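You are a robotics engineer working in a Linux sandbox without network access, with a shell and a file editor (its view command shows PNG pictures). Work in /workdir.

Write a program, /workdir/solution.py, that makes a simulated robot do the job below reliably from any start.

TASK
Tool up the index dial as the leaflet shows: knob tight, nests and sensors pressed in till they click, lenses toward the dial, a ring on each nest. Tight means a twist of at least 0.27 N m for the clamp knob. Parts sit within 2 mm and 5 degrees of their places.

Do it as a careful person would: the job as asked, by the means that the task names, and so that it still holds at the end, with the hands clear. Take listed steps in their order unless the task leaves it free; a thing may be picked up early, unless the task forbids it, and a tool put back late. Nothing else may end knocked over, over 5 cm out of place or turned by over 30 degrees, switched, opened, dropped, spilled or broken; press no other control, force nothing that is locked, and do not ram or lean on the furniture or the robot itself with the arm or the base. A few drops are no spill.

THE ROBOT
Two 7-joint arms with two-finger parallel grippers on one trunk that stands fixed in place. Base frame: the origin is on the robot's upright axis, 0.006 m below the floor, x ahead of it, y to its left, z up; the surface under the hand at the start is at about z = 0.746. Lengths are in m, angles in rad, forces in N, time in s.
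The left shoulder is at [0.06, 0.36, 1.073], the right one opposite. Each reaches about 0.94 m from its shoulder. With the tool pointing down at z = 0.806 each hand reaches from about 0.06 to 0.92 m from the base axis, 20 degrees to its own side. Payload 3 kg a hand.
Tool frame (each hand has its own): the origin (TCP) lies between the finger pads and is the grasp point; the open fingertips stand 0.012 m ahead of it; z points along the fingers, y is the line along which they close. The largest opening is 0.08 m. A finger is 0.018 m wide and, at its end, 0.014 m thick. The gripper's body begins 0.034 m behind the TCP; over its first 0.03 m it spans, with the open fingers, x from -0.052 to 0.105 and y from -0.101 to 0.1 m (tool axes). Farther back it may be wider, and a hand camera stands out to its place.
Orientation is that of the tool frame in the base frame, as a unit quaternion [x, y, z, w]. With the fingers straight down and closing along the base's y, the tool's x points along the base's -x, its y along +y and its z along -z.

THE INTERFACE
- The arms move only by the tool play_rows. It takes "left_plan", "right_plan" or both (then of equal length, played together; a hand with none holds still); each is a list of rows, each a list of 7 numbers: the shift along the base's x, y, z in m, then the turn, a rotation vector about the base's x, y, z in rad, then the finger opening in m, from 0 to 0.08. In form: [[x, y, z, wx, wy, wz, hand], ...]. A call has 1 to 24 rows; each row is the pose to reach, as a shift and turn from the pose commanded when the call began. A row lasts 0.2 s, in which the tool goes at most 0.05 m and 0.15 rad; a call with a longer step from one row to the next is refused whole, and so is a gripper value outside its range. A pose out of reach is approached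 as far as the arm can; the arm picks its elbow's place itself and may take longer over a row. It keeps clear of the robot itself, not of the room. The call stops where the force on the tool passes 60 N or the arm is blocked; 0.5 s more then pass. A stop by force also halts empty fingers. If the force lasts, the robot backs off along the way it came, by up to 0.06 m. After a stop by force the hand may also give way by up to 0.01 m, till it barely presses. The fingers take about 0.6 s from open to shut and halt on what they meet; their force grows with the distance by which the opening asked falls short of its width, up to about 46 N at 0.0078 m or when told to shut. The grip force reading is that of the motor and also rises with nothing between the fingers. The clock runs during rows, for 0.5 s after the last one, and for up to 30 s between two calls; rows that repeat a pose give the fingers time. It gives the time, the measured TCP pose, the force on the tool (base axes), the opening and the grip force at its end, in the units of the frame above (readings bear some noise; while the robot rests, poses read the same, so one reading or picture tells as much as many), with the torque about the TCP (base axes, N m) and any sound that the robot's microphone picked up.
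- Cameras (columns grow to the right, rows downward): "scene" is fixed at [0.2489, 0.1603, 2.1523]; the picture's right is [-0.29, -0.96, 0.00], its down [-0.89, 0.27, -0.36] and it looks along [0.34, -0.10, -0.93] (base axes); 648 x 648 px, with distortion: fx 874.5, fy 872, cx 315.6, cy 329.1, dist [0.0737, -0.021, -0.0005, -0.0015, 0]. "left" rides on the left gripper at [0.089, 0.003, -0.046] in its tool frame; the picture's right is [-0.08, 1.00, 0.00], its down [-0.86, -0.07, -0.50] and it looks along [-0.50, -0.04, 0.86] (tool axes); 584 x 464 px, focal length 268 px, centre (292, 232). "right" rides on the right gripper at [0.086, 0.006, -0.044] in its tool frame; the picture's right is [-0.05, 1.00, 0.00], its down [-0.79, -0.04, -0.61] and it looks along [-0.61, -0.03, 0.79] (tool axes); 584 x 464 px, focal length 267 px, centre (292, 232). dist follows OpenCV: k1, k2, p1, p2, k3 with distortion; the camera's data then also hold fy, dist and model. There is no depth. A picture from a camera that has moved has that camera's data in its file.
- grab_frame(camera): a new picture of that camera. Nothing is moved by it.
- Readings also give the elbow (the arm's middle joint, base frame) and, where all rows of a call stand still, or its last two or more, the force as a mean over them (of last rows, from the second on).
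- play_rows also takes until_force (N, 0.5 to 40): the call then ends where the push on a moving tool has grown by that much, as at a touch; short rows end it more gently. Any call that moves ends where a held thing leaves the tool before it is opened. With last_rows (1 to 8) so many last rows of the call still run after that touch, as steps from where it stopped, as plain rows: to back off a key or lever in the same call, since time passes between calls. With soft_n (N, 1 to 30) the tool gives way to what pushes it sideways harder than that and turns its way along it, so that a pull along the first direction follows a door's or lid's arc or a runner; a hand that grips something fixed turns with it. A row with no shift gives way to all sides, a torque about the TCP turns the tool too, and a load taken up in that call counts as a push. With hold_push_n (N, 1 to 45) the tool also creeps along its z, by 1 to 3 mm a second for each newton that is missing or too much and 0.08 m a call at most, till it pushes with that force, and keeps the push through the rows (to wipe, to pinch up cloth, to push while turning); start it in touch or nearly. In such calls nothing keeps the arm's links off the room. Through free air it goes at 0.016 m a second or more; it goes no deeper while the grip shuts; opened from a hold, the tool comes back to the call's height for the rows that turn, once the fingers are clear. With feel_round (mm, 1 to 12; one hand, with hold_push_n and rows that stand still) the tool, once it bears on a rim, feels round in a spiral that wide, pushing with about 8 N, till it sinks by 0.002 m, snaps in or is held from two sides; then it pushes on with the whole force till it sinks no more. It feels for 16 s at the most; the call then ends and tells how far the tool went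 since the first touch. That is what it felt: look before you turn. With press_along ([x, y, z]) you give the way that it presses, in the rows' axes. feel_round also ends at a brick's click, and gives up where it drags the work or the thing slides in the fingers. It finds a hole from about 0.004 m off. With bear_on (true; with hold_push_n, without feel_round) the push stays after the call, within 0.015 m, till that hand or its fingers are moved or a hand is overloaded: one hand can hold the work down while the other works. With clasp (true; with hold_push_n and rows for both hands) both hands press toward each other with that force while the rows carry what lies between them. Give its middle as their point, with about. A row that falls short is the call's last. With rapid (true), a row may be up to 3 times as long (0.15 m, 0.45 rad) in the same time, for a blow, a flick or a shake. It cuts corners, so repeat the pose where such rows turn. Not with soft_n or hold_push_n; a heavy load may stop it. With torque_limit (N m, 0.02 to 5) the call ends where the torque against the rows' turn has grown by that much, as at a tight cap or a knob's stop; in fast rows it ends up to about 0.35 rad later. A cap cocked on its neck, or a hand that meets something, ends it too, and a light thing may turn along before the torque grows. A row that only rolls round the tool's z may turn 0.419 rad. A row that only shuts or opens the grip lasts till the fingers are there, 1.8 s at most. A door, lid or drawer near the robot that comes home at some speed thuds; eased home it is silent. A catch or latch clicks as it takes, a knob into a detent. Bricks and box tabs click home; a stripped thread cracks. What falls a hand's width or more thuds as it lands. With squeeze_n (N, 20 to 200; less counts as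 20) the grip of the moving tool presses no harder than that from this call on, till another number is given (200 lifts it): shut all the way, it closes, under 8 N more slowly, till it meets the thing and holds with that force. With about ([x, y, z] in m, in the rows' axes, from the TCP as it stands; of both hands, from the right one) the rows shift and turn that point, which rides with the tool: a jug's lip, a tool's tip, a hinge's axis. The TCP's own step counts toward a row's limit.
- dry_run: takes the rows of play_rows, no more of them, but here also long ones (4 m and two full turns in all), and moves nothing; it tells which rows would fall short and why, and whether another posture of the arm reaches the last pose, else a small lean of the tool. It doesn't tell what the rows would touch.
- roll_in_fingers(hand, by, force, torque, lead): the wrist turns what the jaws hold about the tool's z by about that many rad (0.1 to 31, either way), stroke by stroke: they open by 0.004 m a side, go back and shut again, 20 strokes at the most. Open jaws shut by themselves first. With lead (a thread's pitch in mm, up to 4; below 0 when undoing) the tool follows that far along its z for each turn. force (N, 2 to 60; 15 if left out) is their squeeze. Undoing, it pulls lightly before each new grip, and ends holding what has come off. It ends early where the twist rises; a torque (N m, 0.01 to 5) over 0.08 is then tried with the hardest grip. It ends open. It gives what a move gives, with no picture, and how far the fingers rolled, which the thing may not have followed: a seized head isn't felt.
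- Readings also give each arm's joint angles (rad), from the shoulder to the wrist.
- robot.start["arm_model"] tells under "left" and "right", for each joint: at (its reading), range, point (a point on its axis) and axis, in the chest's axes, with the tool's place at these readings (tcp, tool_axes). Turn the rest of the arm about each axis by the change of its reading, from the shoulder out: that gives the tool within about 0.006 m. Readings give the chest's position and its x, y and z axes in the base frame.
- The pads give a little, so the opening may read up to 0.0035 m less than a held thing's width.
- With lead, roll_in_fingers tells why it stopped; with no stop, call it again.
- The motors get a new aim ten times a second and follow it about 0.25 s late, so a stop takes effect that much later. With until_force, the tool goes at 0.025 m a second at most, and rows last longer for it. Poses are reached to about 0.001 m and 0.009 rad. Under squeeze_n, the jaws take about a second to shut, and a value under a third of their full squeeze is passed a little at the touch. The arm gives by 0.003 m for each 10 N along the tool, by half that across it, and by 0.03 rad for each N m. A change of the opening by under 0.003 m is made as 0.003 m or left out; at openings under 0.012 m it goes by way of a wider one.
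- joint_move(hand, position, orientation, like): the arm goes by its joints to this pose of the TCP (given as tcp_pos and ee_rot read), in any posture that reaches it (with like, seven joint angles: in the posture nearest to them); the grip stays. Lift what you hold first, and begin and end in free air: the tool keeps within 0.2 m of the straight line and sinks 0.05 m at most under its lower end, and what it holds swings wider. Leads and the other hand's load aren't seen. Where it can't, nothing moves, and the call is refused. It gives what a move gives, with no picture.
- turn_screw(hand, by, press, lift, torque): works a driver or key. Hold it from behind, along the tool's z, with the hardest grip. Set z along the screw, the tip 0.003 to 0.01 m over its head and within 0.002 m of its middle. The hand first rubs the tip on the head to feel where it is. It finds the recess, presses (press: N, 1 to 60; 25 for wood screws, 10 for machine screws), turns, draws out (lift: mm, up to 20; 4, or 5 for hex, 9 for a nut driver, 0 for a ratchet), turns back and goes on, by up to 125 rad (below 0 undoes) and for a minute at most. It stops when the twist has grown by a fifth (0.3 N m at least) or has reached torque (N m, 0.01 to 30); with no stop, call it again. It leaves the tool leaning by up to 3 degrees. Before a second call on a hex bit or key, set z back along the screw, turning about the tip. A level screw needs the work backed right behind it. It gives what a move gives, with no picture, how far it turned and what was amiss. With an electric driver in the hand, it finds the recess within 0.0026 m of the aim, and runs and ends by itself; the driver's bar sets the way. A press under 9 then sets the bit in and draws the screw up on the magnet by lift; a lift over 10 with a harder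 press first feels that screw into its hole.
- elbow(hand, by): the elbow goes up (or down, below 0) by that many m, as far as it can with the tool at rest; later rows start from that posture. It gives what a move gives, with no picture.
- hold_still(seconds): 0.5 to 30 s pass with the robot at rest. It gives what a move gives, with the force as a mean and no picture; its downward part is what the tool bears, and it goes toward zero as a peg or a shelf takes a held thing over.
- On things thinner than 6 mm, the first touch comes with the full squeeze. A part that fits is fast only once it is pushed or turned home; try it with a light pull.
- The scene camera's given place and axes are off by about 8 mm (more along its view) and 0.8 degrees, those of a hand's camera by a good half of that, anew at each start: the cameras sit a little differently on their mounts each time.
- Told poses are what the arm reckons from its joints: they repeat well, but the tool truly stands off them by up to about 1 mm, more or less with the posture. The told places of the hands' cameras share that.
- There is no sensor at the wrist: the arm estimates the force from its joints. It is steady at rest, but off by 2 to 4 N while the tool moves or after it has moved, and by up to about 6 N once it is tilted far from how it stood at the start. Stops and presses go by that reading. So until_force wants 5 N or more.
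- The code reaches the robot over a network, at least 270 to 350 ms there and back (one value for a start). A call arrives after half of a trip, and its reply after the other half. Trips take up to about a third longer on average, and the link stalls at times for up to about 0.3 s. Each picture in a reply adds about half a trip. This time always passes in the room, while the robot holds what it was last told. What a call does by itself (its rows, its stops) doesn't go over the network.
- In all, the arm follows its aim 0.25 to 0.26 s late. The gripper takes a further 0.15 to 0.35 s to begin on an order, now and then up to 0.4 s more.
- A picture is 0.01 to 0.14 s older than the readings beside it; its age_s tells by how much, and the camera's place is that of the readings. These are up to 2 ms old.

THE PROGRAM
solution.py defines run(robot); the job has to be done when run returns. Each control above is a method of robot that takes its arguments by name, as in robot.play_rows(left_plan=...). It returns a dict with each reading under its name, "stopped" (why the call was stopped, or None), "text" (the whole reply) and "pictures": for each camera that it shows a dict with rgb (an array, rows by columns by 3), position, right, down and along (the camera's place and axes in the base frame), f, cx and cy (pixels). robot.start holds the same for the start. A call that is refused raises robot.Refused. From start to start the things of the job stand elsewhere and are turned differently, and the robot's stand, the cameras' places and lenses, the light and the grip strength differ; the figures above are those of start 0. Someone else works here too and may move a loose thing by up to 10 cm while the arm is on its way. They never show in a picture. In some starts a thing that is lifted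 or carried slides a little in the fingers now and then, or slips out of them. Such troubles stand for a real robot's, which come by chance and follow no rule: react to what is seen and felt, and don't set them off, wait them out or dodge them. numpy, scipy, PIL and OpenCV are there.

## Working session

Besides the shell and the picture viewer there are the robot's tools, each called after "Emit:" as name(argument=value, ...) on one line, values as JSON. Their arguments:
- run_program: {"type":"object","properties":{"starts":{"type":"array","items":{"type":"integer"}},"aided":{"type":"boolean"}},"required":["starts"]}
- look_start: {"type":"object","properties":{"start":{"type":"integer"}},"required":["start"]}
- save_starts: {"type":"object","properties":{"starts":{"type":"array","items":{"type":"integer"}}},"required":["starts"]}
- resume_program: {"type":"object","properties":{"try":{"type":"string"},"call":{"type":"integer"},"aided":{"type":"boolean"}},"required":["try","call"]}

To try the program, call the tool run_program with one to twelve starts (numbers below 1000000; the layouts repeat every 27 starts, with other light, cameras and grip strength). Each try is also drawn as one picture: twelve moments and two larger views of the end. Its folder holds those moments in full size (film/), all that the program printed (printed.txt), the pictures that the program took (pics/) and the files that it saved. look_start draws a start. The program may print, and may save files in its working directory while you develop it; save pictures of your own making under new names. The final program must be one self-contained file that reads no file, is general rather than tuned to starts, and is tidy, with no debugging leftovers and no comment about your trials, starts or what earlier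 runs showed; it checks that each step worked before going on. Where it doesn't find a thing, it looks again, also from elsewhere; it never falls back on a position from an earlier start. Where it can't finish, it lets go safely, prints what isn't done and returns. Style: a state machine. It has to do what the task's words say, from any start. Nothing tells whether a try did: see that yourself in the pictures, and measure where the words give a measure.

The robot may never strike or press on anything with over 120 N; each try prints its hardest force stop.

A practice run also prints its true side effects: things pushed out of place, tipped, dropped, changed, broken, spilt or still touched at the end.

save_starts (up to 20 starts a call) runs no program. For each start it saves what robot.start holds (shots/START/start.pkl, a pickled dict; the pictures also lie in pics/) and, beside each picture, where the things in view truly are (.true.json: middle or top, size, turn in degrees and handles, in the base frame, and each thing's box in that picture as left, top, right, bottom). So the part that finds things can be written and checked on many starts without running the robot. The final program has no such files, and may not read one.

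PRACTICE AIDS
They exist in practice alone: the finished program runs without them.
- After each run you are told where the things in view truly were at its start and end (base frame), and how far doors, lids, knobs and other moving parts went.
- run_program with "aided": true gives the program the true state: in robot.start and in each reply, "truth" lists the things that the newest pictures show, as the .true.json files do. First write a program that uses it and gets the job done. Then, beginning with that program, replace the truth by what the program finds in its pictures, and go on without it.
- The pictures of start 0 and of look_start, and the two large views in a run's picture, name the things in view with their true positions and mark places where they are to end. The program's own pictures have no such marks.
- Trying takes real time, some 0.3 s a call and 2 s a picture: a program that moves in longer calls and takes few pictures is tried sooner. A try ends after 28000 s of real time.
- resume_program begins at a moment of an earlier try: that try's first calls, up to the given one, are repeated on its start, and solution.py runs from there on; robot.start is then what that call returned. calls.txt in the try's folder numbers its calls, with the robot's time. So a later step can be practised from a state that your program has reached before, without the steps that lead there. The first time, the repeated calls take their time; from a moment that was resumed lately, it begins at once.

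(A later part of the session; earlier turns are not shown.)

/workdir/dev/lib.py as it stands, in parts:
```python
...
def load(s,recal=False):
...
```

```bash
cd /workdir && cat src/p7_planning.py
```

```text
# ---------------------------------------------------------------------------
# Planning: how to hold a part, and by what way to bring it to its place
# ---------------------------------------------------------------------------

CLUMP = 0.025
HOVER = 0.055
MOST_PICK_LEAN = 62
SKEWS = np.array([6 * MM, 2 * MM, 5 * MM, 18 * DEG, 14 * DEG, 22 * DEG])
NO_WAY = np.inf, None


def cheapest(bounds, work_out, best=NO_WAY, patience=500):
    """The cheapest (cost, result) that work_out gives for an index; bounds are the least costs."""
    for index in np.argsort(bounds)[:patience]:
        if bounds[index] > best[0] - 0.15 or np.isinf(bounds[index]):
            break
        extra, result = work_out(index)
        if bounds[index] + extra < best[0]:
            best = bounds[index] + extra, result
    return best


@dataclass(eq=False)
class Grip:
    """A pose of the tool in a part's frame, and the part's width between the pads."""
    kind: Kind
    pose: np.ndarray
    width: float
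    cost: float = 0

    def fouls(self):
        """Whether the part would meet the hand elsewhere than at the pads."""
        points = carry(inv(self.pose), self.kind.shape.points)
        return (fingers_shape(self.width).distance(points).min() < -1.2 * MM
                or (abs(points[points[:, 2] < -0.032, 0]) < 0.024).any())


@functools.lru_cache(None)
def grips_of(kind):
    return [Grip(kind, pose_of(Z * hold.height * MM) @ side @ turn_by(Y, lean * DEG) @ FINGERS_DOWN
                 @ pose_of(-Z * depth * MM), hold.width * MM, hold.cost + cost)
            for hold in kind.holds for side in hold.sides for lean in range(-165, 181, 15)
            for depth, cost in ((3, 0), (6, 0.1), (9, 0.5))]


@dataclass
class Access:
    """How the hand gets to a pose and away from it: with what opening, and by which side."""
    pose: np.ndarray
    opening: float
    side: np.ndarray

    def back(self, distance=HOVER):
        return shifted(self.pose, self.side * distance)


@dataclass
class Way:
    """An arm picks a part, unless it holds it already, and brings it to a pose for the next step."""
    arm: Arm
    grip: Grip
    pick: Access
    step: str
    goal: np.ndarray
    end: Access
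    next_grip: Grip = None
    take: Access = None


class Room:
    """Things and the table as obstacles."""

    def __init__(self, things, height=-np.inf):
        self.things, self.height, self.known = things, height, {}
        self.points = np.concatenate([thing.points for thing in things])
        cells = np.floor(self.points / CLUMP)
        _, firsts, self.clumps = np.unique(cells @ [1, 1e3, 1e6], True, True)
        self.middles = (cells[firsts] + 0.5) * CLUMP

    def clearance(self, shape, pose, enough):
        """How far a shape stays from the things, up to what is enough."""
        back = inv(pose)
        middles = carry(back, self.middles)
        near = norm(middles - shape.middle, axis=1) < shape.radius + enough + CLUMP
        near[near] = shape.distance(middles[near]) < enough + 0.87 * CLUMP
        return shape.distance(carry(back, self.points[near[self.clumps]])).min(initial=enough)

    def headroom(self, shape, pose):
        return (shape.corners @ pose[2, :3]).min() + pose[2, 3] - self.height

    def crowding(self, shape, pose, least, enough):
        """The cost of a shape's being near things; infinite where it may touch them."""
        key = shape, least, (pose.round(4) + 0.0).tobytes()
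            gap = self.clearance(shape, pose, enough) if self.headroom(shape, pose) > least else -1
            self.known[key] = 2 * (1 - gap / enough) ** 2 if gap > least else np.inf

    def sweep(self, shape, pose, side, least, enough, first=0):
        """The worst crowding as a shape moves out from a pose; the margins are in mm."""
        worst = 0
        for distance in np.linspace(first, HOVER, 5):
            moved = shifted(pose, side * distance)
            worst = max(worst, self.crowding(shape, moved, least * MM, enough * MM))
            if np.isinf(worst):
                break
        return worst

    def access(self, pose, width, sides, part=None, rooms=(20, 11, 5)):
        """The best way for the hand to reach round a part of a width and to get out, with its cost."""
        def work_out(index):
            room, side = options[index]
            opening = min(width + room * MM, OPEN)
            sweeps = [(fingers_shape(opening), pose, side, 0.8, 5), (BODY, pose, side, 2, 14),
                      (fingers_shape(width), pose, side, 0.3, 0.4)]
            if part:
                sweeps.append((part.shape, part.pose, side, -1, 1, 0.025))
            total = 0
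            for sweep in sweeps:
                if total < np.inf:
                    total += self.sweep(*sweep)
            return total, Access(pose, opening, side)

        options = list(itertools.product(rooms, sides))
        costs = np.add.outer(0.3 * np.arange(len(rooms)) ** 2, 0.7 * np.arange(len(sides)))
        return cheapest(costs.ravel(), work_out)

    def route(self, arm, goal):
        """The corners of the lowest clear way from where an arm is to a goal."""
        shapes = [(thing.shape, inv(arm.pose) @ thing.pose) for thing in arm.things(with_load=True)]
        ends = arm.aim, goal

        def gap(pose, enough):
            return min(min(self.clearance(shape, pose @ place, enough),
                           self.headroom(shape, pose @ place)) for shape, place in shapes)

        def is_clear(pose):
            away = min(norm((pose - end)[:2, 3]) + 0.1 * norm(turn_between(pose, end)) for end in ends)
            needed = min(0.018, at_ends + 0.2 * away)
            return gap(pose, needed) >= needed

        at_ends = min(gap(end, 3 * MM) for end in ends) - MM
        for pull, lift in itertools.product((0, 0.2, 0.4), np.arange(0, 0.34, 0.02)):
            tops = [shifted(end, Z * max(0, self.height + 0.05 + lift - end[2, 3])) for end in ends]
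            pulled = [shifted(top, (arm.parking - top)[:3, 3] * pull) for top in tops]
            corners = tops[0], *pulled, tops[1], goal
            poses = arm.path(*corners, pace=0.015)
            if np.isfinite(arm.strain(poses, 0.2)).all() and all(map(is_clear, poses)):
                return corners
        raise Trouble(f'there is no clear way for the {arm.name} arm')

    def viewpoint(self, arm, other, spot, distance, views):
        """The cost and tool pose for a look at a spot, from another side than these views."""
        def work_out(index):
            hidden = 1 - in_sight(eyes[index, :3, 3], cloud, self.things).mean()
            return 4 * hidden + sum(self.crowding(thing.shape, tools[index], 0.012, 0.025)
                                    for thing in arm.things()), tools[index]

        cloud = spot + np.r_[np.eye(3), -np.eye(3)[:2]] * 0.012
        yaws, pitches, ranges = np.array(list(itertools.product(
            np.arange(0, 360, 20) * DEG, np.array([25, 40, 55]) * DEG, (1, 1.25, 1.6)))).T
        eyes = np.array([eye_pose(spot, yaw, pitch) @ pose_of(-Z * distance * factor)
                         for yaw, pitch, factor in zip(yaws, pitches, ranges)])
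        tools = eyes @ inv(arm.camera.mount)
        alike = sum(ramp(eyes[:, :3, 2] @ unit(spot - view.eye), 0.3, 1) ** 2 for view in views)
        costs = arm.strain(tools, 2) + 2 * ranges + 3 * alike + 0.3 * pitches
        costs[arm.side * ((tools - other.pose) @ WRIST)[:, 1] < 0.2] = np.inf
        return cheapest(costs, work_out)

    def pressing(self, arm, point):
        """The cost and tool pose for pressing down on a point with the shut fingers."""
        leans = np.repeat([0, -15, 15, -30, 30], 24) * DEG
        tools = np.array([shifted(spin @ turn_by(Y, lean) @ FINGERS_DOWN, point)
                          @ pose_of([0.007 * np.sign(lean), 0, -FINGERTIPS])
                          for spin, lean in zip(itertools.cycle(spins(15)), leans)])
        return cheapest(effort(arm, tools, 45, 4),
                        lambda index: self.access(tools[index], 0, [Z], rooms=(0,)))


@functools.lru_cache(None)
def hand_as_room(width):
    """A hand that holds a part of a width and then lets go of it, in the tool's frame."""
    shapes = BODY, fingers_shape(width), fingers_shape(width + 11 * MM)
    return Room([Thing(Kind('hand', shape), np.eye(4)) for shape in shapes])


def effort(arm, tools, most_lean, weight=1.0):
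    """The cost of tool poses by the arm's strain and their lean from straight down."""
    lean = np.arccos(np.clip(-tools[..., 2, 2], -1, 1)) / DEG
    costs = np.where(lean < most_lean, weight * (lean / 45) ** 2, np.inf)
    costs[lean < most_lean] += arm.strain(tools[lean < most_lean])
    return costs


def poses_of(grips):
    return np.reshape([grip.pose for grip in grips], (-1, 4, 4))


class Planner:
    """Finds ways for one part. Tool poses near those that have failed cost more."""

    def __init__(self, arms, bench, part, home, failed=(), more_things=()):
        self.arms, self.bench, self.part, self.kind = arms, bench, part, part.kind
        self.homes, self.failed = home @ self.kind.fits, failed
        self.room = Room(bench.others(part) + list(more_things), bench.height)
        self.grips = list(grips_of(self.kind))
        self.starts = {arm: self.first_grips(arm) for arm in arms}

    def distrust(self, tools):
        return sum(1.5 * ramp(norm(tools[..., :3, :3] - pose[:3, :3], axis=(-2, -1))
                              + 30 * norm(tools[..., :3, 3] - pose[:3, 3], axis=-1), 1.2, 0.3)
                   for pose in self.failed)

    def first_grips(self, arm):
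        """The grips within an arm's reach as the part is now, and their least costs."""
        if any(other.load is self.part for other in self.arms):
            grips = [Grip(self.kind, inv(arm.load_pose), arm.gap + PAD_GIVE)] if arm.load else []
            return grips, np.zeros(len(grips))
        grips = self.grips
        tools = self.part.pose @ poses_of(grips)
        costs = (effort(arm, tools, MOST_PICK_LEAN, 0.8) + self.distrust(tools)
                 + [grip.cost for grip in grips])
        return list(itertools.compress(grips, costs < np.inf)), costs[costs < np.inf]

    def try_skewed_grips(self):
        """For a part in a tight spot: adds grips a little askew that keep as clear as can be."""
        def judge(arm, grip, skew):
            pose = grip.pose @ pose_of(skew[:3] * SKEWS[:3], skew[3:] * SKEWS[3:])
            tool = self.part.pose @ pose
            square, (x, y, z) = carry(inv(grip.pose), points)[:, 1], carry(inv(pose), points).T
            bite = min(PAD_END - z[(abs(x) < 8 * MM) & (abs(square - face) < MM)].min(initial=1)
                       for face in (grip.width / 2, -grip.width / 2))
            width = 2 * abs(y[(abs(x) < 9 * MM) & (abs(z) < FINGERTIPS)]).max(initial=0)
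            fingers = fingers_shape(width + 5 * MM)
            margins = np.array([
                self.room.clearance(fingers, tool, 0.01) / 2, self.room.headroom(fingers, tool) / 1.2,
                self.room.clearance(BODY, tool, 0.02) / 4, self.room.headroom(BODY, tool) / 4,
                (bite - 2 * MM) / 2.5, (1.4 * grip.width - width) / 3,
                arm.reserves(tool).min() * 1.5 * MM]) / MM
            cost = np.log(np.exp(-2 * np.maximum(margins, -20)).sum()) + 0.15 * skew @ skew
            return cost + self.distrust(tool), skew, Grip(self.kind, pose, width, 2 + max(cost, -3) / 2)

        points, chance = self.kind.shape.points, np.random.default_rng(len(self.failed))
        for arm in self.arms:
            grips = self.starts[arm][0]
            grips = sorted(grips[::1 + 6 * (len(grips) > 700)],
                           key=lambda grip: judge(arm, grip, np.zeros(6))[0])
            for grip in grips[:8] + grips[8:40:4]:
                best = judge(arm, grip, np.zeros(6))
                for stride in np.geomspace(0.6, 0.08, 150):
                    skew = np.clip(best[1] + stride * chance.normal(size=6), -1, 1)
                    best = min(best, judge(arm, grip, skew), key=lambda trial: trial[0])
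                self.grips += [best[2]] if best[0] < 0.5 else []
            self.starts[arm] = self.first_grips(arm)

    def pick(self, arm, grip):
        if arm.load:
            return 0, None
        if grip.fouls:
            return NO_WAY
        tool = self.part.pose @ grip.pose
        sides = [Z]
        if tool[2, 2] > -0.995:
            sides += [-tool[:3, 2], unit(-tool[:3, 2] * [1, 1, 0.2])]
        return self.room.access(tool, grip.width, sides, self.part)

    def pick_cost(self, limit=np.inf):
        """How hard it is to get hold of the part at all, up to a limit."""
        best = limit, None
        for arm, (grips, costs) in self.starts.items():
            best = cheapest(costs, lambda index: self.pick(arm, grips[index]), best, None)
        return best[0]

    def endings(self, arm, grips, goals, most_lean):
        """For each grip, the least cost of setting the part down at one of the goals.

        Also gives the function that works out a grip's extra cost, its goal and its access.
        """
        tools = goals @ poses_of(grips)[:, None]
        costs = effort(arm, tools, most_lean, 1.6) + self.distrust(tools)

        @functools.lru_cache(None)
        def work_out(index):
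            def reach(goal):
                cost, end = self.room.access(tools[index, goal], grips[index].width, [Z],
                                             rooms=(11, 6))
                return cost, (goals[goal], end)
            return cheapest(costs[index] - costs[index].min(), reach)

        return costs.min(1, initial=np.inf), work_out

    def carry_to(self, arm, goals, most_lean, step, toll, best):
        """The cheaper of the best way so far and an arm's bringing the part to one of the goals."""
        def work_out(index):
            first, pick = self.pick(arm, grips[index])
            last, ending = end(index) if first < np.inf else NO_WAY
            return first + last, ending and Way(arm, grips[index], pick, step, *ending)

        grips, costs = self.starts[arm]
        least, end = self.endings(arm, grips, goals, most_lean)
        return cheapest(costs + least + toll, work_out, best, None)

    def hand_over(self, giver, taker, best):
        """The cheaper of the best way so far and one arm's passing the part to the other."""
        gives, give_costs = self.starts[giver]
        takes = grips_of(self.kind)
        least, end = self.endings(taker, takes, self.homes, self.kind.most_lean)
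        usable = np.flatnonzero(least < np.inf)
        first, second = poses_of(gives)[:, None], poses_of(takes)[usable]
        angles = np.arccos(np.clip(dot(first[..., :3, 2], second[:, :3, 2]), -1, 1)) / DEG
        apart = norm((first @ [0, 0, 0.004, 1]) - (second @ [0, 0, 0.004, 1]), axis=-1)
        crossed = abs(dot(first[..., :3, 1], second[:, :3, 1])) < 0.5
        pairs = np.argwhere((angles > 100) & (angles < 155) & (crossed | (apart > 0.018)))
        bounds = (give_costs[:, None] + (least + [grip.cost for grip in takes])[usable])[tuple(pairs.T)]
        pick_at = functools.lru_cache(None)(lambda index: self.pick(giver, gives[index]))

        def work_out(index):
            give, take = gives[pairs[index, 0]], takes[usable[pairs[index, 1]]]
            steps = (lambda: NO_WAY if take.fouls else pick_at(pairs[index, 0]),
                     lambda: end(usable[pairs[index, 1]]),
                     lambda: self.hands_meet(give, take),
                     lambda: self.meeting_place(giver, give, taker, take))
            total, results = 0, []
            for step in steps:
                cost, result = step()
                total, results = total + cost, results + [result]
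                if np.isinf(total):
                    return NO_WAY
            pick, _, opening, goal = results
            leave, come = goal @ give.pose, goal @ take.pose
            return total, Way(giver, give, pick, 'hand_over', goal,
                              Access(leave, give.width + 11 * MM, -leave[:3, 2]),
                              take, Access(come, opening, -come[:3, 2]))

        return cheapest(bounds + 2.5, work_out, best, 20000)

    @staticmethod
    def hands_meet(give, take):
        """The cost of both hands' holding the part, and the opening with which the taker comes."""
        room, pose = hand_as_room(give.width), inv(give.pose) @ take.pose
        coming, access = room.access(pose, take.width, [-pose[:3, 2]], rooms=(16, 10))
        leaving, _ = room.access(pose, take.width, [Z], rooms=(0,)) if access else NO_WAY
        return coming + leaving, access and access.opening

    def meetings(self):
        """Poses over the table at which the hands may meet, and their costs."""
        cells = CELLS[::20, ::25][self.bench.inland[::20, ::25] > 0.06]
        inland = self.bench.inland[::20, ::25][self.bench.inland[::20, ::25] > 0.06]
        turns = [pose_of(turn=np.array(turn) * DEG)
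                 for turn in itertools.product((-20, 0, 20), (-25, 0, 25), (-50, -25, 0, 25, 50))]
        places = [(cell + Z * (self.bench.height + height), 4 * height - 0.4 + ramp(depth, 0.16, 0))
                  for cell, depth in zip(cells, inland) if abs(cell[1]) < 0.35 and cell[0] < 0.75
                  for height in (0.1, 0.14, 0.19, 0.25)]
        return (np.array([shifted(turn, place) for place, _ in places for turn in turns]),
                np.repeat([cost for _, cost in places], len(turns)))

    def meeting_place(self, giver, give, taker, take):
        """The part's pose while both hands hold it; the cost counts only where it is high."""
        def work_out(index):
            return sum(self.room.sweep(thing.shape, tool, -tool[:3, 2], 12, 25)
                       for arm, tool in ((giver, goals[index] @ give.pose),
                                         (taker, goals[index] @ take.pose))
                       for thing in arm.things()), goals[index]

        up = -unit(give.pose[:3, 2] + take.pose[:3, 2])
        left = unit(take.pose[:3, 2] - give.pose[:3, 2]) * giver.side
        frame = pose_of(self.kind.shape.middle)
        frame[:3, :3] = np.c_[np.cross(left, up), left, up]
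        meetings, costs = self.meetings
        goals = meetings @ inv(frame)
        costs = costs + effort(giver, goals @ give.pose, 95, 0.2) + effort(taker, goals @ take.pose, 95, 0.2)
        cost, goal = cheapest(costs, work_out)
        return max(0, cost - 3), goal

    def resting_places(self, arm, ghosts):
        """Poses on free spots of the table at which an arm may leave the part."""
        lies = self.kind.rests
        follower = min(self.arms, key=lambda arm: norm(self.homes[0, :3, 3] - arm.shoulder))
        if tilt_of(lies[0]) > 0.1:
            follower, = (other for other in self.arms if other is not follower)
        things = self.bench.things + ghosts
        tall = [thing for thing in things if thing.points[:, 2].max() > self.bench.height + 0.05
                and thing is not self.part]
        free, roomy = (cv2.distanceTransform(np.uint8(1 - footprints(some)), cv2.DIST_L2, 3) * CELL
                       - self.kind.shape.radius for some in (things, tall))
        inland = self.bench.inland - self.kind.shape.radius
        costs = np.where((free > 0.012) & (roomy > 0.04) & (inland > 0.02), 0, np.inf)
        costs += 2 * ramp(free, 0.035, 0) + 2 * ramp(roomy, 0.1, 0) + ramp(inland, 0.08, 0)
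        spots, costs = CELLS[::5, ::5].reshape(-1, 3) + Z * self.bench.height, costs[::5, ::5].ravel()
        for user in (arm, follower):
            costs += 3 * ramp(norm((spots - user.shoulder)[:, :2], axis=1), 0.72, 0.92)
        costs += norm(spots - self.part.middle, axis=1) + norm(spots - self.homes[0, :3, 3], axis=1)
        chosen = []
        while len(chosen) < 2 and costs.min() < np.inf:
            chosen.append(spots[costs.argmin()])
            costs[norm(spots - chosen[-1], axis=1) < 0.05] = np.inf
        return np.reshape([shifted(lie, spot - carry(lie, self.kind.shape.middle) * [1, 1, 0]
                                   - Z * carry(lie, self.kind.shape.corners)[:, 2].min())
                           for spot in chosen for lie in lies], (-1, 4, 4))

    def way_aside(self, ghosts, toll=0, best=NO_WAY):
        """The best way to set the part down where it is easy to get at, with its cost."""
        for arm in self.arms:
            if best[0] > toll and self.starts[arm][0]:
                goals = self.resting_places(arm, ghosts)
                best = self.carry_to(arm, goals, MOST_PICK_LEAN, 'put_down', toll, best)
        return best

    def way_home(self, ghosts, best=NO_WAY):
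        """The best way to the part's seat, with its cost: straight, by both hands or by the table."""
        for arm in self.arms:
            best = self.carry_to(arm, self.homes, self.kind.most_lean, 'insert', 0, best)
        stands = tilt_of(self.kind.rests[0]) < 0.1
        for giver, taker in (self.arms, self.arms[::-1]):
            if best[0] > 4 and (tilt_of(self.part.pose) > 1 or not stands):
                best = self.hand_over(giver, taker, best)
        return self.way_aside(ghosts, 3.5 if stands else 7, best)
```

```bash
cd /workdir && cat src/p8_job.py
```

```text
# ---------------------------------------------------------------------------
# The job
# ---------------------------------------------------------------------------

# Camera places for a look over the table: x, y toward the arm's own side, z, yaw and pitch.
SURVEY = [(0.58, 0.10, 1.15, 70, 15), (0.60, 0.15, 1.12, 0, 30), (0.33, 0.12, 1.13, 0, 20),
          (0.40, 0.25, 1.10, -30, 55), (0.33, 0.42, 1.13, -20, 20), (0.58, 0.50, 1.12, -90, 25)]
MOST_TROUBLES, MOST_PLANS = 10, 40  # for one seat


@dataclass(eq=False)
class Seat:
    """Where a part belongs: a place (mm) in the frame of the part that bears it."""
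    kind: Kind
    base: 'Seat' = None
    place: tuple = ()
    part: Thing = None

    @property
    def pose(self):
        frame = self.base.part.pose if self.base.part else self.base.pose
        return frame @ pose_of(np.array(self.place) * MM)


def leaflet_steps(indexer):
    plate = Seat(PLATE, indexer, (0, 0, 64))
    return [plate, *(Seat(DOWEL, plate, (*hole, -10)) for hole in DOWEL_HOLES),
            Seat(WASHER, plate, (0, 0, 26)), Seat(KNOB, plate, (0, 0, 35.3)),
            *(Seat(SENSOR, indexer, (*post, 57.5)) for post in POSTS),
            *(Seat(NEST, plate, (*hole, 0)) for hole in NEST_HOLES),
            *(Seat(RING, plate, (*hole, 24.3)) for hole in NEST_HOLES)]


def offset(part, pose):
    """How far (mm) and by what angle (degrees) a part is off a pose."""
    turn = turn_between(pose, part.pose)
    if part.kind.is_round or part.kind is KNOB:
        turn = swing(pose[:3, 2], part.pose[:3, 2])
    return norm(part.middle - part.at(pose).middle) / MM, norm(turn) / DEG


def is_near(part, pose, distance, angle):
    return np.all(np.less(offset(part, pose), (distance, angle)))


class Job:
    """The state machine. Each state is a method that returns the next state."""

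    def __init__(self, robot):
        self.robot = robot
        self.arms = [Arm(robot, 'left'), Arm(robot, 'right')]
        self.other = dict(zip(self.arms, self.arms[::-1]))
        self.middle = np.mean([arm.pose[1, 3] for arm in self.arms])
        self.indexer = Seat(INDEXER)
        self.seats = leaflet_steps(self.indexer)
        self.bench = self.part = self.way = None
        self.surveys = self.troubles = self.plans = 0
        self.failed, self.studied = [], []

    def run(self):
        state = self.survey
        while state:
            try:
                state = state()
            except (Trouble, self.robot.Refused) as trouble:
                print(f'Trouble in "{state.__name__}": {trouble}')
                self.troubles += 1
                state = self.recover if self.troubles < MOST_TROUBLES else self.finish

    # -- What the states share --

    @property
    def seat(self):
        return next((seat for seat in self.seats if not seat.part), None)

    def mounted(self):
        return [seat.part for seat in [self.indexer, *self.seats] if seat.part]

    def ghosts(self):
        """The parts that are still to come, in their places."""
        return [Thing(seat.kind, seat.pose) for seat in self.seats if not seat.part]

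    def planner(self, part, *more_things):
        home = next(seat.pose for seat in self.seats if seat.kind is part.kind and not seat.part)
        return Planner(self.arms, self.bench, part, home, self.failed, more_things)

    def room(self, arm, *but):
        things = self.bench.others(arm.load, *but) + self.other[arm].things()
        return Room(things, self.bench.height)

    def move(self, arm, goal):
        if norm(goal - arm.aim) > 1e-3:
            arm.go(*(self.room(arm).route(arm, goal) if self.indexer.part else [goal]))

    def park(self, arm):
        if norm((arm.parking - arm.aim)[:3, 3]) > 0.01:
            self.move(arm, arm.parking)

    def look_round(self, spot, distance, count, target=None, views=()):
        """Adds views of a spot from different sides, taken with the hands that are free."""
        views = list(views)
        free = [arm for arm in self.arms if not arm.load]
        for _ in range(count):
            options = []
            for arm in free:
                other = copy.copy(self.other[arm])
                other.pose = other.pose if other.load else other.parking
                room = Room(self.bench.others(target) + other.things(), self.bench.height)
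                cost, tool = room.viewpoint(arm, other, spot, distance, views)
                options += [(cost + norm((tool - arm.aim)[:3, 3]), arm, tool)] if cost < np.inf else []
            if options:
                _, arm, tool = min(options, key=lambda option: option[0])
                if self.other[arm] in free:
                    self.park(self.other[arm])
                self.move(arm, tool)
                views.append(arm.look())
        return views

    def confirm_part(self, arm):
        """Fits the loose part in a hand's view; it has to be about where it was."""
        part, view = self.part, arm.look()
        others, seen = self.bench.others(part), part.at(part.pose)
        if view.shows(part.points[::10], others).mean() > 0.4:
            share = fit_pose(seen, [view], others, (2, 2, 0.7, 0.5, 0.5, 3))
            faces, _ = colour_match(seen, [view], others)
            if share < 0.25 or faces < 0.4 or not is_near(seen, part.pose, 5, 10):
                raise Trouble(f'the {part.kind.name} is not where it was')
            part.pose = seen.pose

    def refit_load(self, arm, views):
        """Finds how the part sits in a hand, also if it has slid or turned there."""
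        part = arm.load
        others = self.bench.others(part) + (arm.things() if len(views) > 1 else [])
        closing = arm.pose[:3, 1]
        faces = [part.pose[:3, :3] @ side[:3, 1] for hold in part.kind.holds for side in hold.sides]
        squared = pose_of(turn=swing(max(faces, key=closing.dot), closing) @ arm.pose[:3, :3])
        guesses = [part.at(shifted(arm.pose @ turn_by(Y, angle * DEG) @ squared @ arm.load_pose, -Z * drop))
                   for angle in (0, -15, 15, -30, 30) for drop in (0, 5 * MM)] + [part.at(part.pose)]
        best = 1.15 * fit_pose(part, views, others, (1.2, 0.6, 0.8, 0.7, 1, 0.7), frame=arm.pose) + 0.03
        for guess in guesses:
            share = fit_pose(guess, views, others, (4, 1.5, 4, 5, 10, 5), (6, 4, 3, 2, 1.2), frame=arm.pose)
            if share > best:
                best, part.pose = share, guess.pose
        arm.load_pose = inv(arm.pose) @ part.pose
        return best

    def sits_as_planned(self):
        return is_near(self.part, self.way.arm.pose @ inv(self.way.grip.pose), 3, 6)

    def base_shift(self, seat, views):
        """The small move that takes a seat from where it is known to be to where the views show it."""
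        base = seat.base.part
        seen = base.at(base.pose)
        hands = [thing for arm in self.arms if arm.load and len(views) > 1 for thing in arm.things()]
        fit_pose(seen, views, self.bench.others(base) + hands, (1, 1, 1, 0, 0, 0.5), (3, 2, 1.2))
        return seen.pose @ inv(base.pose)

    def is_seated(self, seat, part, views):
        """Whether the views show a part in its seat."""
        home = self.base_shift(seat, views) @ seat.pose
        others = self.bench.others(part)
        poses = [put_at(turn_by(Z, bearing(part.pose[:3, 0])), home[:3, 3]) if part.kind is PLATE else home]
        trials = [part.at(pose) for pose in (home @ spins(18, 72) if part.kind is KNOB else poses)]
        shares = [fit_pose(trial, views, others, (0.7, 0.7, 2, 2, 2, 2)) for trial in trials]
        seen = trials[np.argmax(shares)]
        tell_twins_apart(seen, views, others)
        faces, _ = colour_match(seen, views, others)
        return max(shares) > 0.2 and faces > 0.3 and is_near(seen, poses[0], 2, 5)

    def parts_in_the_way(self, loose):
        """The loose parts that have to be moved before the next seat is filled."""
        ghost, *later = self.ghosts()
        yield from (part for part in loose if part.kind is not PLATE
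                    and min(ghost.distance(part.points - Z * z).min() for z in (0, 0.02)) < 2 * MM)
        if ghost.kind is PLATE:
            plates = [part for part in loose if part.kind is PLATE]
            small = [part for part in loose if part.kind is not PLATE]
            for part in sorted(small, key=lambda part: -norm(part.middle - ghost.middle)):
                if any(norm((part.points - plate.middle)[:, :2], axis=1).min() < 0.097 for plate in plates):
                    yield part
                elif min(norm((part.middle - other.middle)[:2]) for other in later) < 0.12:
                    then = self.planner(part, ghost, *later).pick_cost(2)
                    if then >= 2 or then > self.planner(part).pick_cost(2) + 0.8:
                        yield part

    def plan_aside(self, part):
        planner = self.planner(part)
        best = planner.way_aside(self.ghosts())
        if best[0] > 2.5 and not any(arm.load for arm in self.arms):
            planner.try_skewed_grips()
            best = planner.way_aside(self.ghosts())
        return best

    def plan_home(self, parts):
        best, chosen = NO_WAY, parts[0]
        for part in sorted(parts, key=lambda part: norm(part.middle - self.seat.pose[:3, 3])):
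            if best[0] > 1.8:
                better = self.planner(part).way_home(self.ghosts(), best)
                best, chosen = better, part if better[0] < best[0] else chosen
        return chosen, best if best[0] < 9 else self.plan_aside(chosen)

    # -- The states --

    def survey(self):
        """Looks over the whole table, each time from places a little different."""
        views, cameras = [], [arm.camera for arm in self.arms]
        nudge = heading(2.4 * self.surveys) * min(self.surveys, 1) * 0.04
        self.surveys += 1
        for arm in self.arms:
            self.park(self.other[arm])
            arm.set_opening(OPEN)
            for x, y, z, yaw, pitch in SURVEY:
                eye = eye_pose(nudge + [x, self.middle + y * arm.side, z], yaw * arm.side * DEG, pitch * DEG)
                self.move(arm, eye @ inv(arm.camera.mount))
                views.append(arm.look())
        if not self.indexer.part:
            calibrate(cameras, views)
            self.bench = Bench(cameras, views)
            self.bench.take_stock(views, [kind for kind in STOCK if kind.shade == METAL])
            if not {INDEXER, LEAFLET} <= {thing.kind for thing in self.bench.things}:
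                raise Trouble('the indexer or the leaflet was not found')
            self.indexer.part = self.bench.things[0]
        views += self.look_round(self.indexer.part.middle, 0.22, 4, self.indexer.part)
        if not self.seats[0].part:
            calibrate(cameras, views)
            self.bench.still_there(self.indexer.part, views)
        self.bench.take_stock(views, STOCK, self.mounted())
        return self.choose

    def search(self):
        """Looks for the part from several sides, about where it was last."""
        if self.part in self.bench.things:
            self.bench.things.remove(self.part)
        spot = self.part.middle
        while self.bench.gaps(spot[None], self.bench.things) > 0.02:
            spot = spot - Z * 0.005
        for arm in self.arms:
            arm.set_opening(OPEN)
        self.bench.take_stock(self.look_round(spot, 0.22, 4), STOCK, self.mounted())
        self.part = None
        return self.choose if len(self.bench.things) == sum(STOCK.values()) else self.survey

    def choose(self):
        """Settles which part is moved next, and how."""
        if not self.seat:
            return self.inspect
        self.plans += 1
        if self.plans > MOST_PLANS:
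            return self.finish
        held = [arm.load for arm in self.arms if arm.load]
        loose = [thing for thing in self.bench.others(*self.mounted()) if thing.kind.holds]
        parts = (held or list(itertools.islice(self.parts_in_the_way(loose), 1))
                 or [part for part in loose if part.kind is self.seat.kind])
        if not parts:
            self.part = None
            raise Trouble(f'no {self.seat.kind.name} was found')
        if parts[0].kind is self.seat.kind:
            self.part, (_, self.way) = self.plan_home(parts)
        else:
            self.part, (_, self.way) = parts[0], self.plan_aside(parts[0])
        if not held and self.part not in self.studied and (not self.way or self.way.grip.cost >= 0.5):
            return self.study
        if not self.way:
            raise Trouble(f'there is no way to move the {self.part.kind.name}')
        return getattr(self, self.way.step) if held else self.pick

    def study(self):
        """Takes a closer look at a part that is hard to get at."""
        self.studied.append(self.part)
        if not self.bench.still_there(self.part, self.look_round(self.part.middle, 0.17, 3, self.part)):
            raise Trouble(f'the {self.part.kind.name} is not where it was')
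        return self.choose

    def pick(self):
        way, arm, part = self.way, self.way.arm, self.part
        self.park(self.other[arm])
        arm.set_opening(way.pick.opening)
        self.move(arm, way.pick.back())
        before = part.middle
        self.confirm_part(arm)
        way.pick.pose = shifted(way.pick.pose, part.middle - before)
        arm.go(way.pick.back())
        arm.way_out = arm.aim[:3, 3]
        if arm.feel_to(way.pick.pose):
            if norm((arm.pose - way.pick.pose)[:3, 3]) > 2.5 * MM:
                raise Trouble(f'the hand met something on its way to the {part.kind.name}')
            arm.play([shifted(arm.aim, way.pick.side * 0.7 * MM)])
        arm.grip(part, way.grip.width)
        arm.leave()
        return getattr(self, way.step)

    def put_down(self):
        way, arm = self.way, self.way.arm
        self.park(self.other[arm])
        self.move(arm, way.end.back(0.025))
        self.refit_load(arm, [arm.look()])
        if not self.sits_as_planned():
            return self.look_at_load
        arm.go(arm.tool_for(way.goal, 8))
        arm.way_out = arm.aim[:3, 3] + Z * HOVER
        if not arm.feel_to(arm.tool_for(way.goal, -7), 6):
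            raise Trouble(f'the {self.part.kind.name} did not come down on the table')
        arm.let_go(way.end.opening)
        arm.leave()
        self.part.pose = way.goal
        self.confirm_part(arm)
        return self.choose

    def hand_over(self):
        way, giver, taker = self.way, self.way.arm, self.other[self.way.arm]
        self.park(taker)
        self.move(giver, way.end.pose)
        taker.set_opening(way.take.opening)
        self.move(taker, way.take.back())
        self.refit_load(giver, [taker.look(), giver.look()])
        if not self.sits_as_planned():
            return self.choose
        way.take.pose = self.part.pose @ way.next_grip.pose
        taker.go(way.take.back())
        taker.way_out = taker.aim[:3, 3]
        if taker.feel_to(way.take.pose):
            raise Trouble('the hands met before the part was reached')
        taker.grip(self.part, way.next_grip.width)
        taker.way_out, giver.way_out = None, way.end.back()[:3, 3]
        giver.let_go(way.end.opening)
        giver.leave()
        self.refit_load(taker, [taker.look(), giver.look()])
        return self.choose

    def look_at_load(self):
        """The free hand looks at how the part sits in the other one."""
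        arm, = (arm for arm in self.arms if arm.load)
        self.refit_load(arm, self.look_round(self.part.middle, 0.18, 2, self.part, [arm.look()]))
        return self.choose

    def insert(self):
        way, arm, part, kind = self.way, self.way.arm, self.part, self.part.kind

        def height():
            return (part.pose - home)[2, 3] / MM

        def is_in():
            return height() < kind.entry - kind.lead_in

        self.park(self.other[arm])
        self.move(arm, arm.tool_for(way.goal, kind.entry + 12))
        views = [arm.look()]
        self.refit_load(arm, views)
        if not self.sits_as_planned():
            return self.look_at_load
        home = self.base_shift(self.seat, views) @ way.goal
        arm.go(arm.tool_for(home, kind.entry + 4))
        arm.way_out, arm.clicked, rest = arm.aim[:3, 3] + Z * 0.04, False, arm.force
        arm.feel_to(arm.tool_for(home, -5))
        if not is_in():
            arm.push_down(min(kind.push, 18), rest, is_in)
            if not is_in() and kind is not DOWEL:
                arm.ease_off()
                arm.feel_round()
            if not is_in():
                raise Trouble(f'the {kind.name} did not go in')
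            arm.feel_to(shifted(arm.aim, -Z * (height() + 5) * MM))
        arm.push_down(kind.push, rest, lambda: arm.clicked or height() < -2.5)
        arm.ease_off()
        if kind is KNOB:
            return self.tighten
        if height() > 2.5 and not kind.pressed:
            raise Trouble(f'the {kind.name} did not go all the way down')
        arm.let_go(way.end.opening)
        arm.leave()
        return self.press if kind.pressed and not arm.clicked else self.check

    def tighten(self):
        arm = self.way.arm
        if not any(arm.screw_on() for _ in range(6)):
            raise Trouble('the knob did not come tight')
        arm.let_go(OPEN)
        arm.leave()
        return self.check

    def press(self):
        """Presses the part home with the shut fingers."""
        arm, kind = self.way.arm, self.part.kind
        top = carry(self.seat.pose, Z * kind.shape.corners[:, 2].max())
        _, access = self.room(arm, self.part).pressing(arm, top)
        if not access:
            raise Trouble(f'there is no room to press the {kind.name}')
        arm.set_opening(0)
        self.move(arm, access.back((kind.entry + 8) * MM))
        arm.way_out, rest = access.back(0.035)[:3, 3], arm.force
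        if not arm.feel_to(access.back(-8 * MM)):
            raise Trouble(f'the {kind.name} was not felt')
        arm.push_down(kind.push, rest, lambda: arm.clicked)
        arm.ease_off()
        arm.leave()
        if kind.clicks and not arm.clicked:
            raise Trouble(f'the {kind.name} did not click')
        return self.check

    def check(self):
        seat, part, views = self.seat, self.part, [self.way.arm.look()]
        if part.kind is PLATE or not self.is_seated(seat, part, views):
            views = self.look_round(part.middle, 0.19, 2, part, views)
            if not self.is_seated(seat, part, views):
                raise Trouble(f'the {part.kind.name} does not sit right')
        if part.kind is PLATE:
            fit_pose(part, views, self.bench.others(part), (2, 2, 2, 1, 1, 3))
            turn = turn_between(self.way.goal, part.pose)[2]
            if abs(turn) > 1.2 * DEG:
                raise Trouble('the dowel holes do not line up')
            self.way.goal = self.way.goal @ turn_by(Z, turn)
        seat.part, part.pose = part, self.way.goal
        self.part, self.troubles, self.plans, self.failed = None, 0, 0, []
        return self.choose

    def inspect(self):
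        """Looks whether everything still sits in its place."""
        views = self.look_round(self.seats[0].part.middle + Z * 0.03, 0.22, 4)
        for seat in self.seats:
            if not self.is_seated(seat, seat.part, views):
                self.part, seat.part = seat.part, None
                raise Trouble(f'a {seat.kind.name} has left its place')
        return self.finish

    def recover(self):
        """Frees the hands, and finds out what has become of the part."""
        for arm in self.arms:
            arm.rest()
            if arm.load and not arm.holds_load():
                arm.load = None
            if arm.way_out is not None:
                self.failed.append(arm.aim)
                if not arm.load and arm.opening == 0 and arm.gap > 2 * MM:
                    arm.ease_off()
                    arm.let_go(arm.gap + 8 * MM)
                arm.leave()
        if any(arm.load for arm in self.arms):
            return self.look_at_load
        return self.search if self.part else self.survey

    def finish(self):
        """Sets down what a hand still holds, clears the hands and tells what isn't done."""
        for arm in self.arms:
            with contextlib.suppress(Trouble, self.robot.Refused):
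                arm.leave()
                if arm.load:
                    _, self.way = self.plan_aside(arm.load)
                    if self.way:
                        self.put_down()
            with contextlib.suppress(Trouble, self.robot.Refused):
                if arm.load:
                    arm.way_out, arm.load = arm.aim[:3, 3] + Z * 0.03, None
                    arm.feel_to(shifted(arm.aim, Z * (self.bench.height - arm.aim[2, 3])))
                    arm.let_go(arm.gap + 10 * MM)
                arm.leave()
                self.park(arm)
        left = collections.Counter(seat.kind.name for seat in self.seats if not seat.part)
        print('Not fitted: ' + ', '.join(f'{count} x {name}' for name, count in left.items())
              if left else 'The index dial is tooled up.')


def run(robot):
    Job(robot).run()
```

```bash
cd /workdir && cat dev/lib.py && cat dev/v.py && ls runs/ | tail -8 && ls runs/011_start74
```

```text
"""exec'd library for offline work:  from lib import *"""
import os
os.environ.setdefault('OMP_NUM_THREADS','1');os.environ.setdefault('OPENBLAS_NUM_THREADS','1')
import glob,pickle,sys,time
from PIL import Image
for _f in sorted(glob.glob('/workdir/src/p*.py')): exec(compile(open(_f).read(),_f,'exec'))
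np.set_printoptions(precision=2,suppress=True,linewidth=200)
def tool_of(o,n): return pose_of(o[n+'_tcp_pos'],Rotation.from_quat(o[n+'_ee_rot']).as_rotvec())
def load(s,recal=False):
    D=pickle.load(open(f'/workdir/data/s{s}.pkl','rb'));st=D['start']
    C={n:Camera(tool_of(st,n),st['pictures'][n]) for n in('left','right')}
    V=[]
    for n,tag,o,p,t in D['log']:
        v=View(C[n],p,o[n+'_finger_gap']);v.tag=tag;v.arm=n;V.append(v)
    f=f'/workdir/data/c{s}.pkl'
    if recal or not os.path.exists(f):
        P=calibrate(list(C.values()),[v for v in V if v.tag!='hover']);pickle.dump(([c.error for c in C.values()],P),open(f,'wb'))
    E,P=pickle.load(open(f,'rb'))
    for c,e in zip(C.values(),E): c.error=e
    for v in V: v.pose=v.told@v.camera.error
    T={}
    for t in st['truth']+[t for l in D['log'] for t in l[4]]: T.setdefault((t['name'],tuple(np.round(t['centre'],2))),t)
    return V,C,P,list(T.values())
def tile(v,things,centre,r=.03,size=320,others=(),gamma=.7,fingers=False):
    u=v.project(centre);r=r*v.focal/v.depth(centre);k=size/2/r
    M=np.array([[-1/k,0,u[0]+r],[0,-1/k,u[1]+r]]);im=cv2.warpAffine(v.rgb,M,(size,size),flags=cv2.INTER_CUBIC|cv2.WARP_INVERSE_MAP)
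    im=(255*(im/255.)**gamma).astype(np.uint8)
    def dots(P,c):
        for p in (u+r-v.project(P))*k: cv2.circle(im,(int(p[0]*16),int(p[1]*16)),14,c,-1,cv2.LINE_AA,4)
    for t in things: dots(v.edges_of(t,[o for o in list(things)+list(others) if o is not t])[0],(255,0,0))
    if fingers: dots(carry(v.tool,v.hand.edges_seen(carry(inv(v.tool),v.eye))[0]),(0,255,0))
    return im
def sheet(ims,cols,out='/workdir/pics/m.png'):
    ims=list(ims);ims+=[ims[0]*0]*(-len(ims)%cols)
    Image.fromarray(np.vstack([np.hstack(ims[i:i+cols]) for i in range(0,len(ims),cols)])).save(out)
def load5():
    log=sum([pickle.load(open(f'/workdir/runs/00{i}_start5/log.pkl','rb')) for i in(5,7,6)],[])
    C={};V=[]
    for n,o,p in log:
        if n not in C: C[n]=Camera(tool_of(o,n),p)
        v=View(C[n],p,o[n+'_finger_gap']);v.arm=n;v.o=o;V.append(v)
    f='/workdir/data/c5.pkl'
    if not os.path.exists(f):
        calibrate(list(C.values()),[v for v in V[:50] if v.o[v.arm+'_finger_gap']>.079]);pickle.dump([c.error for c in C.values()],open(f,'wb'))
    for c,e in zip(C.values(),pickle.load(open(f,'rb'))): c.error=e
    for v in V: v.pose=v.told@v.camera.error
    return V,C
def six(p): return np.r_[p[:3,3],turn_between(np.eye(4),p)]*1000
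KK={'dial plate':PLATE,'pull dowel':DOWEL,'thick washer':WASHER,'sample ring':RING,'ring sensor':SENSOR,'clamp knob':KNOB,'ring nest':NEST}
def from_truth(t):
    k=KK[t['name']];R=turn_by(Z,t['yaw']*DEG)
    if k is SENSOR: R=turn_by(Z,(t['yaw']-90)*DEG)@turn_by(Y,np.pi/2)
    if k is PLATE: R=R@turn_by(Z,np.pi/2)
    return Thing(k,pose_of(t['centre'])@R@pose_of(-k.shape.middle))
def tune(make,x,cases,steps=(.8,.4,.2),fixed=()):
    x=np.array(x,float)
    def score(x):
        sh=Shape(*make(*x));r=[]
        for th,vs,free in cases:
            t=Thing(th.kind,th.pose);t.shape=sh;r.append(fit_pose(t,vs,[],free,(2,1.2)))
        return np.mean(r)
    best=first=score(x)
    for st in steps:
        for i in range(len(x)):
            for d in(st,-st):
                moved=False
                while True:
                    y=x.copy();y[i]+=d
                    q=score(y)
                    if q<=best+2e-4: break
                    x,best,moved=y,q,True
                if moved: break
    return x,first,best
def topview(V,z,things=(),scale=.66,label=''):
    import warnings;warnings.simplefilter('ignore');A=[]
    for v in V:
        a,m=from_above(v,v.smooth,z+.008);a[~m]=np.nan;A.append(a)
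    im=(255*(np.nan_to_num(np.nanmedian(A,0))/255)**.8).astype(np.uint8);im=cv2.resize(im,None,fx=scale,fy=scale,interpolation=cv2.INTER_AREA if scale<1 else cv2.INTER_CUBIC)
    col={'nest':(255,0,255),'dowel':(0,255,0),'knob':(0,255,255),'washer':(255,255,255)}
    for t in things:
        c=np.int32(((t.points-CELLS[0,0])[:,1::-1]/CELL+.5)*scale*16-8).copy();cv2.polylines(im,[cv2.convexHull(c)],True,col.get(t.kind.name,(255,0,0)),1,cv2.LINE_AA,4)
    im=np.ascontiguousarray(im[::-1,::-1]);cv2.putText(im,label,(3,15),0,.5,(255,255,0),1);return im
KN={k.name:k for k in list(globals().values()) if isinstance(k,Kind)}
def bench(s):
    V,C,P,T=load(s);B=Bench(C.values(),[v for v in V if v.tag=='survey']);B.things=[Thing(KN[n],p) for n,p in pickle.load(open('/workdir/data/large.pkl','rb'))[s]];B.height=B.things[0].pose[2,3]
    return V,B,T
import types
class Run:
    def __init__(s,tag):
        s.dir=sorted(glob.glob(f'/workdir/runs/*{tag}'))[-1];s.D=D=pickle.load(open(s.dir+'/dump.pkl','rb'))
        s.robot=types.SimpleNamespace(start=D['start'],Refused=KeyError);s.job=J=Job(s.robot);s.C={}
        for a,c in zip(J.arms,D['cams']): vars(a.camera).update(c);s.C[a.name]=a.camera
        J.bench=B=Bench.__new__(Bench);B.height,B.bare,B.inland=D['bench']
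    def view(s,i):
        n,name,jpg,told,f,c,gap,truth=s.D['views'][i]
        v=View(s.C[name],dict(rgb=cv2.imdecode(jpg,1),position=told[:3,3],right=told[:3,0],down=told[:3,1],along=told[:3,2],f=f,cx=c[0]+.5,cy=c[1]+.5),gap);v.call=n;v.arm=name;v.truth=truth;return v
    def views(s,a,b): return [s.view(i) for i,v in enumerate(s.D['views']) if a<=v[0]<=b]
    def at(s,call):
        n,name,things,part,seats,arms,failed=[q for q in s.D['snaps'] if q[0]<=call][-1];J=s.job;T=J.bench.things=[Thing(KN[k],p) for k,p in things]
        J.part=None if part is None else T[part];J.indexer.part=T[0];J.failed=failed
        for q,i in zip(J.seats,seats): q.part=None if i is None else T[i]
        for a,(p,g,l) in zip(J.arms,arms): a.pose=a.aim=p;a.gap=g;a.load_pose=l;a.load=None if l is None else J.part
        return J
"""v.py tag call0 call1 [radius] [cols]: tiles round the current part for the views between these calls"""
from lib import *
R=Run(sys.argv[1]);a,b=int(sys.argv[2]),int(sys.argv[3]);r=float(sys.argv[4]) if len(sys.argv)>4 else .05;ims=[]
for v in R.views(a,b):
    J=R.at(v.call if len(sys.argv)<=6 else int(sys.argv[6]));t=J.part or R.at(a).part
    im=tile(v,[t],t.middle,r,300);cv2.putText(im,f'{v.call}{v.arm[0]}',(3,15),0,.5,(255,255,0),1);ims.append(im)
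sheet(ims,min(len(ims),int(sys.argv[5]) if len(sys.argv)>5 else 5))
010_start77
010_start78
010_start79
010_start80
011_start58
011_start74
011_start79
011_start80
calls.txt
dump.pkl
film
film.png
log.txt
pics
printed.txt
solution.py
```

```bash
cd /workdir && grep -v "stops so far" runs/011_start74/log.txt | grep -n -B8 -A6 -m2 "TROUBLE" | cut -c1-330; echo ------; grep -n "out of reach" runs/011_start74/log.txt | head -3 | cut -c1-500
```

```text
154-[255 712s] == choose sensor cpu 70
155-[255 712s]    sensor at [379.4 262.2 747.6] tilt 90: right hand_over w24 c1.1 tcp [8.7 0.  9.7] lean 15,72 open 35 to [ 530.  -311.9  821.7]
156-[255 712s] == pick sensor cpu 79
157-[258 726s]    confirm_part sensor v[55] share 0.35 col 0.73 moved [ 0.2 -1.2 -0. ] [-0.  -0.  -0.4] est-true [-0.4 -1.  -0.5] tilt 90.0/90
158-[260 733s]    feel_to False  lag [-0.3 -0.   0.1] F [ 0.1  0.1 -1. ] gap 35.4
159-[261 734s]    grip   lag [-0.4 -0.1  0. ] F [ 0.   0.1 -1. ] gap 23.2
160-[262 736s] == hand_over sensor cpu 79
161-[268 756s]    >> play_rows left hand out of reach, approached as far as the arm can: row 3 (row 3: joint 1 at its end (1 is at the shoulder); short by 0.042 m and 0.07 rad)
162:[268 756s] !! TROUBLE Trouble('the left arm stopped short: None')
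163-[268 756s] == recover sensor cpu 79
164-[270 760s] == look_at_load sensor cpu 79
165-[272 761s]    >> play_rows left hand out of reach, approached as far as the arm can: row 1 (row 1: joint 1 at its end (1 is at the shoulder); short by 0.019 m and 0.07 rad)
166:[272 761s] !! TROUBLE Trouble('the left arm stopped short: None')
167-[272 761s] == recover sensor cpu 79
168-[274 765s] == look_at_load sensor cpu 79
169-[276 767s]    >> play_rows left hand out of reach, approached as far as the arm can: row 1 (row 1: joint 1 at its end (1 is at the shoulder); short by 0.019 m and 0.07 rad)
170-[276 767s] !! TROUBLE Trouble('the left arm stopped short: None')
171-[276 767s] == recover sensor cpu 79
172-[278 770s] == look_at_load sensor cpu 79
------
161:[268 756s]    >> play_rows left hand out of reach, approached as far as the arm can: row 3 (row 3: joint 1 at its end (1 is at the shoulder); short by 0.042 m and 0.07 rad)
165:[272 761s]    >> play_rows left hand out of reach, approached as far as the arm can: row 1 (row 1: joint 1 at its end (1 is at the shoulder); short by 0.019 m and 0.07 rad)
169:[276 767s]    >> play_rows left hand out of reach, approached as far as the arm can: row 1 (row 1: joint 1 at its end (1 is at the shoulder); short by 0.019 m and 0.07 rad)
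```

```bash
cd /workdir && sed -n 260,272p runs/011_start74/calls.txt | cut -c1-400; echo; for s in 79 80; do grep -h "out of reach\|Refused" runs/011_start$s/log.txt | cut -c1-330 | head -4; done; python - <<'E'
import pickle,numpy as np
D=pickle.load(open('/workdir/runs/011_start74/dump.pkl','rb'))
for n in('left','right'):
    m=D['start']['arm_model'][n]
    for k,v in m.items(): print(n,k,np.round(v,4).tolist())
print(D['start']['text'])
E
```

```text
260 732.6 s play_rows
261 734.1 s play_rows
262 735.6 s play_rows
263 740.5 s play_rows
264 745.3 s play_rows
265 747.5 s play_rows
266 749.0 s play_rows
267 754.0 s play_rows
268 756.0 s play_rows
269 757.8 s hold_still
270 759.7 s hold_still
271 760.0 s grab_frame
272 761.2 s play_rows

[510 1274s]    >> play_rows left hand out of reach, approached as far as the arm can: row 20 (row 20: the arm would meet the other arm; short by 0.001 m and 0.052 rad) | stops so far: 1, the hardest at 60 N
[511 1274s] !! TROUBLE Refused('row 1 steps farther than a row can; nothing moved')
[514 1279s]    >> play_rows left hand out of reach, approached as far as the arm can: row 1 (row 1: the arm would meet the other arm; short by 0.004 m and 0.105 rad) | stops so far: 1, the hardest at 60 N
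[517 1284s]    >> play_rows left hand out of reach, approached as far as the arm can: row 1 (row 1: the arm would meet the other arm; short by 0.004 m and 0.122 rad) | stops so far: 1, the hardest at 60 N
[184 506s]    >> play_rows left hand out of reach, approached as far as the arm can: row 13 (row 13: joint 1 at its end (1 is at the shoulder); short by 0.019 m and 0.07 rad) | stops so far: 1, the hardest at 60 N
[189 514s]    >> play_rows left hand out of reach, approached as far as the arm can: row 1 (row 1: joint 1 at its end (1 is at the shoulder); short by 0.003 m and 0.07 rad) | stops so far: 1, the hardest at 60 N
[194 520s]    >> play_rows left hand out of reach, approached as far as the arm can: row 1 (row 1: joint 1 at its end (1 is at the shoulder); short by 0.004 m and 0.105 rad) | stops so far: 1, the hardest at 60 N
[199 527s]    >> play_rows left hand out of reach, approached as far as the arm can: row 1 (row 1: joint 1 at its end (1 is at the shoulder); short by 0.003 m and 0.052 rad) | stops so far: 1, the hardest at 60 N
left at [0.3224, -0.2313, 0.1206, 2.1588, 0.0292, 1.2125, 0.4286]
left range [[-2.8623, 2.8623], [-1.7279, 1.7279], [-2.8623, 2.8623], [0.1047, 3.0369], [-2.8623, 2.8623], [-0.576, 3.1241], [-3.6477, 2.0769]]
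left point [[0.06, 0.36, 0.0], [0.06, 0.36, 0.0], [-0.0087, 0.3829, 0.3076], [0.0638, 0.3483, 0.3264], [0.416, 0.1843, 0.2689], [0.416, 0.1843, 0.2689], [0.496, 0.1476, 0.1619]]
left axis [[0.0, 0.0, -1.0], [0.3169, 0.9485, 0.0], [0.2173, -0.0726, -0.9734], [0.4256, 0.9045, 0.0276], [-0.8514, 0.39, 0.3507], [0.4165, 0.9091, 0.0003], [-0.0002, -0.0002, 1.0]]Traceback (most recent call last):
  File "<stdin>", line 5, in <module>
    return _wrapfunc(a, 'round', decimals=decimals, out=out)
    return _wrapit(obj, method, *args, **kwds)
    result = getattr(arr, method)(*args, **kwds)
numpy._core._exceptions._UFuncOutputCastingError: Cannot cast ufunc 'multiply' output from dtype('float64') to dtype('bool') with casting rule 'same_kind'
```

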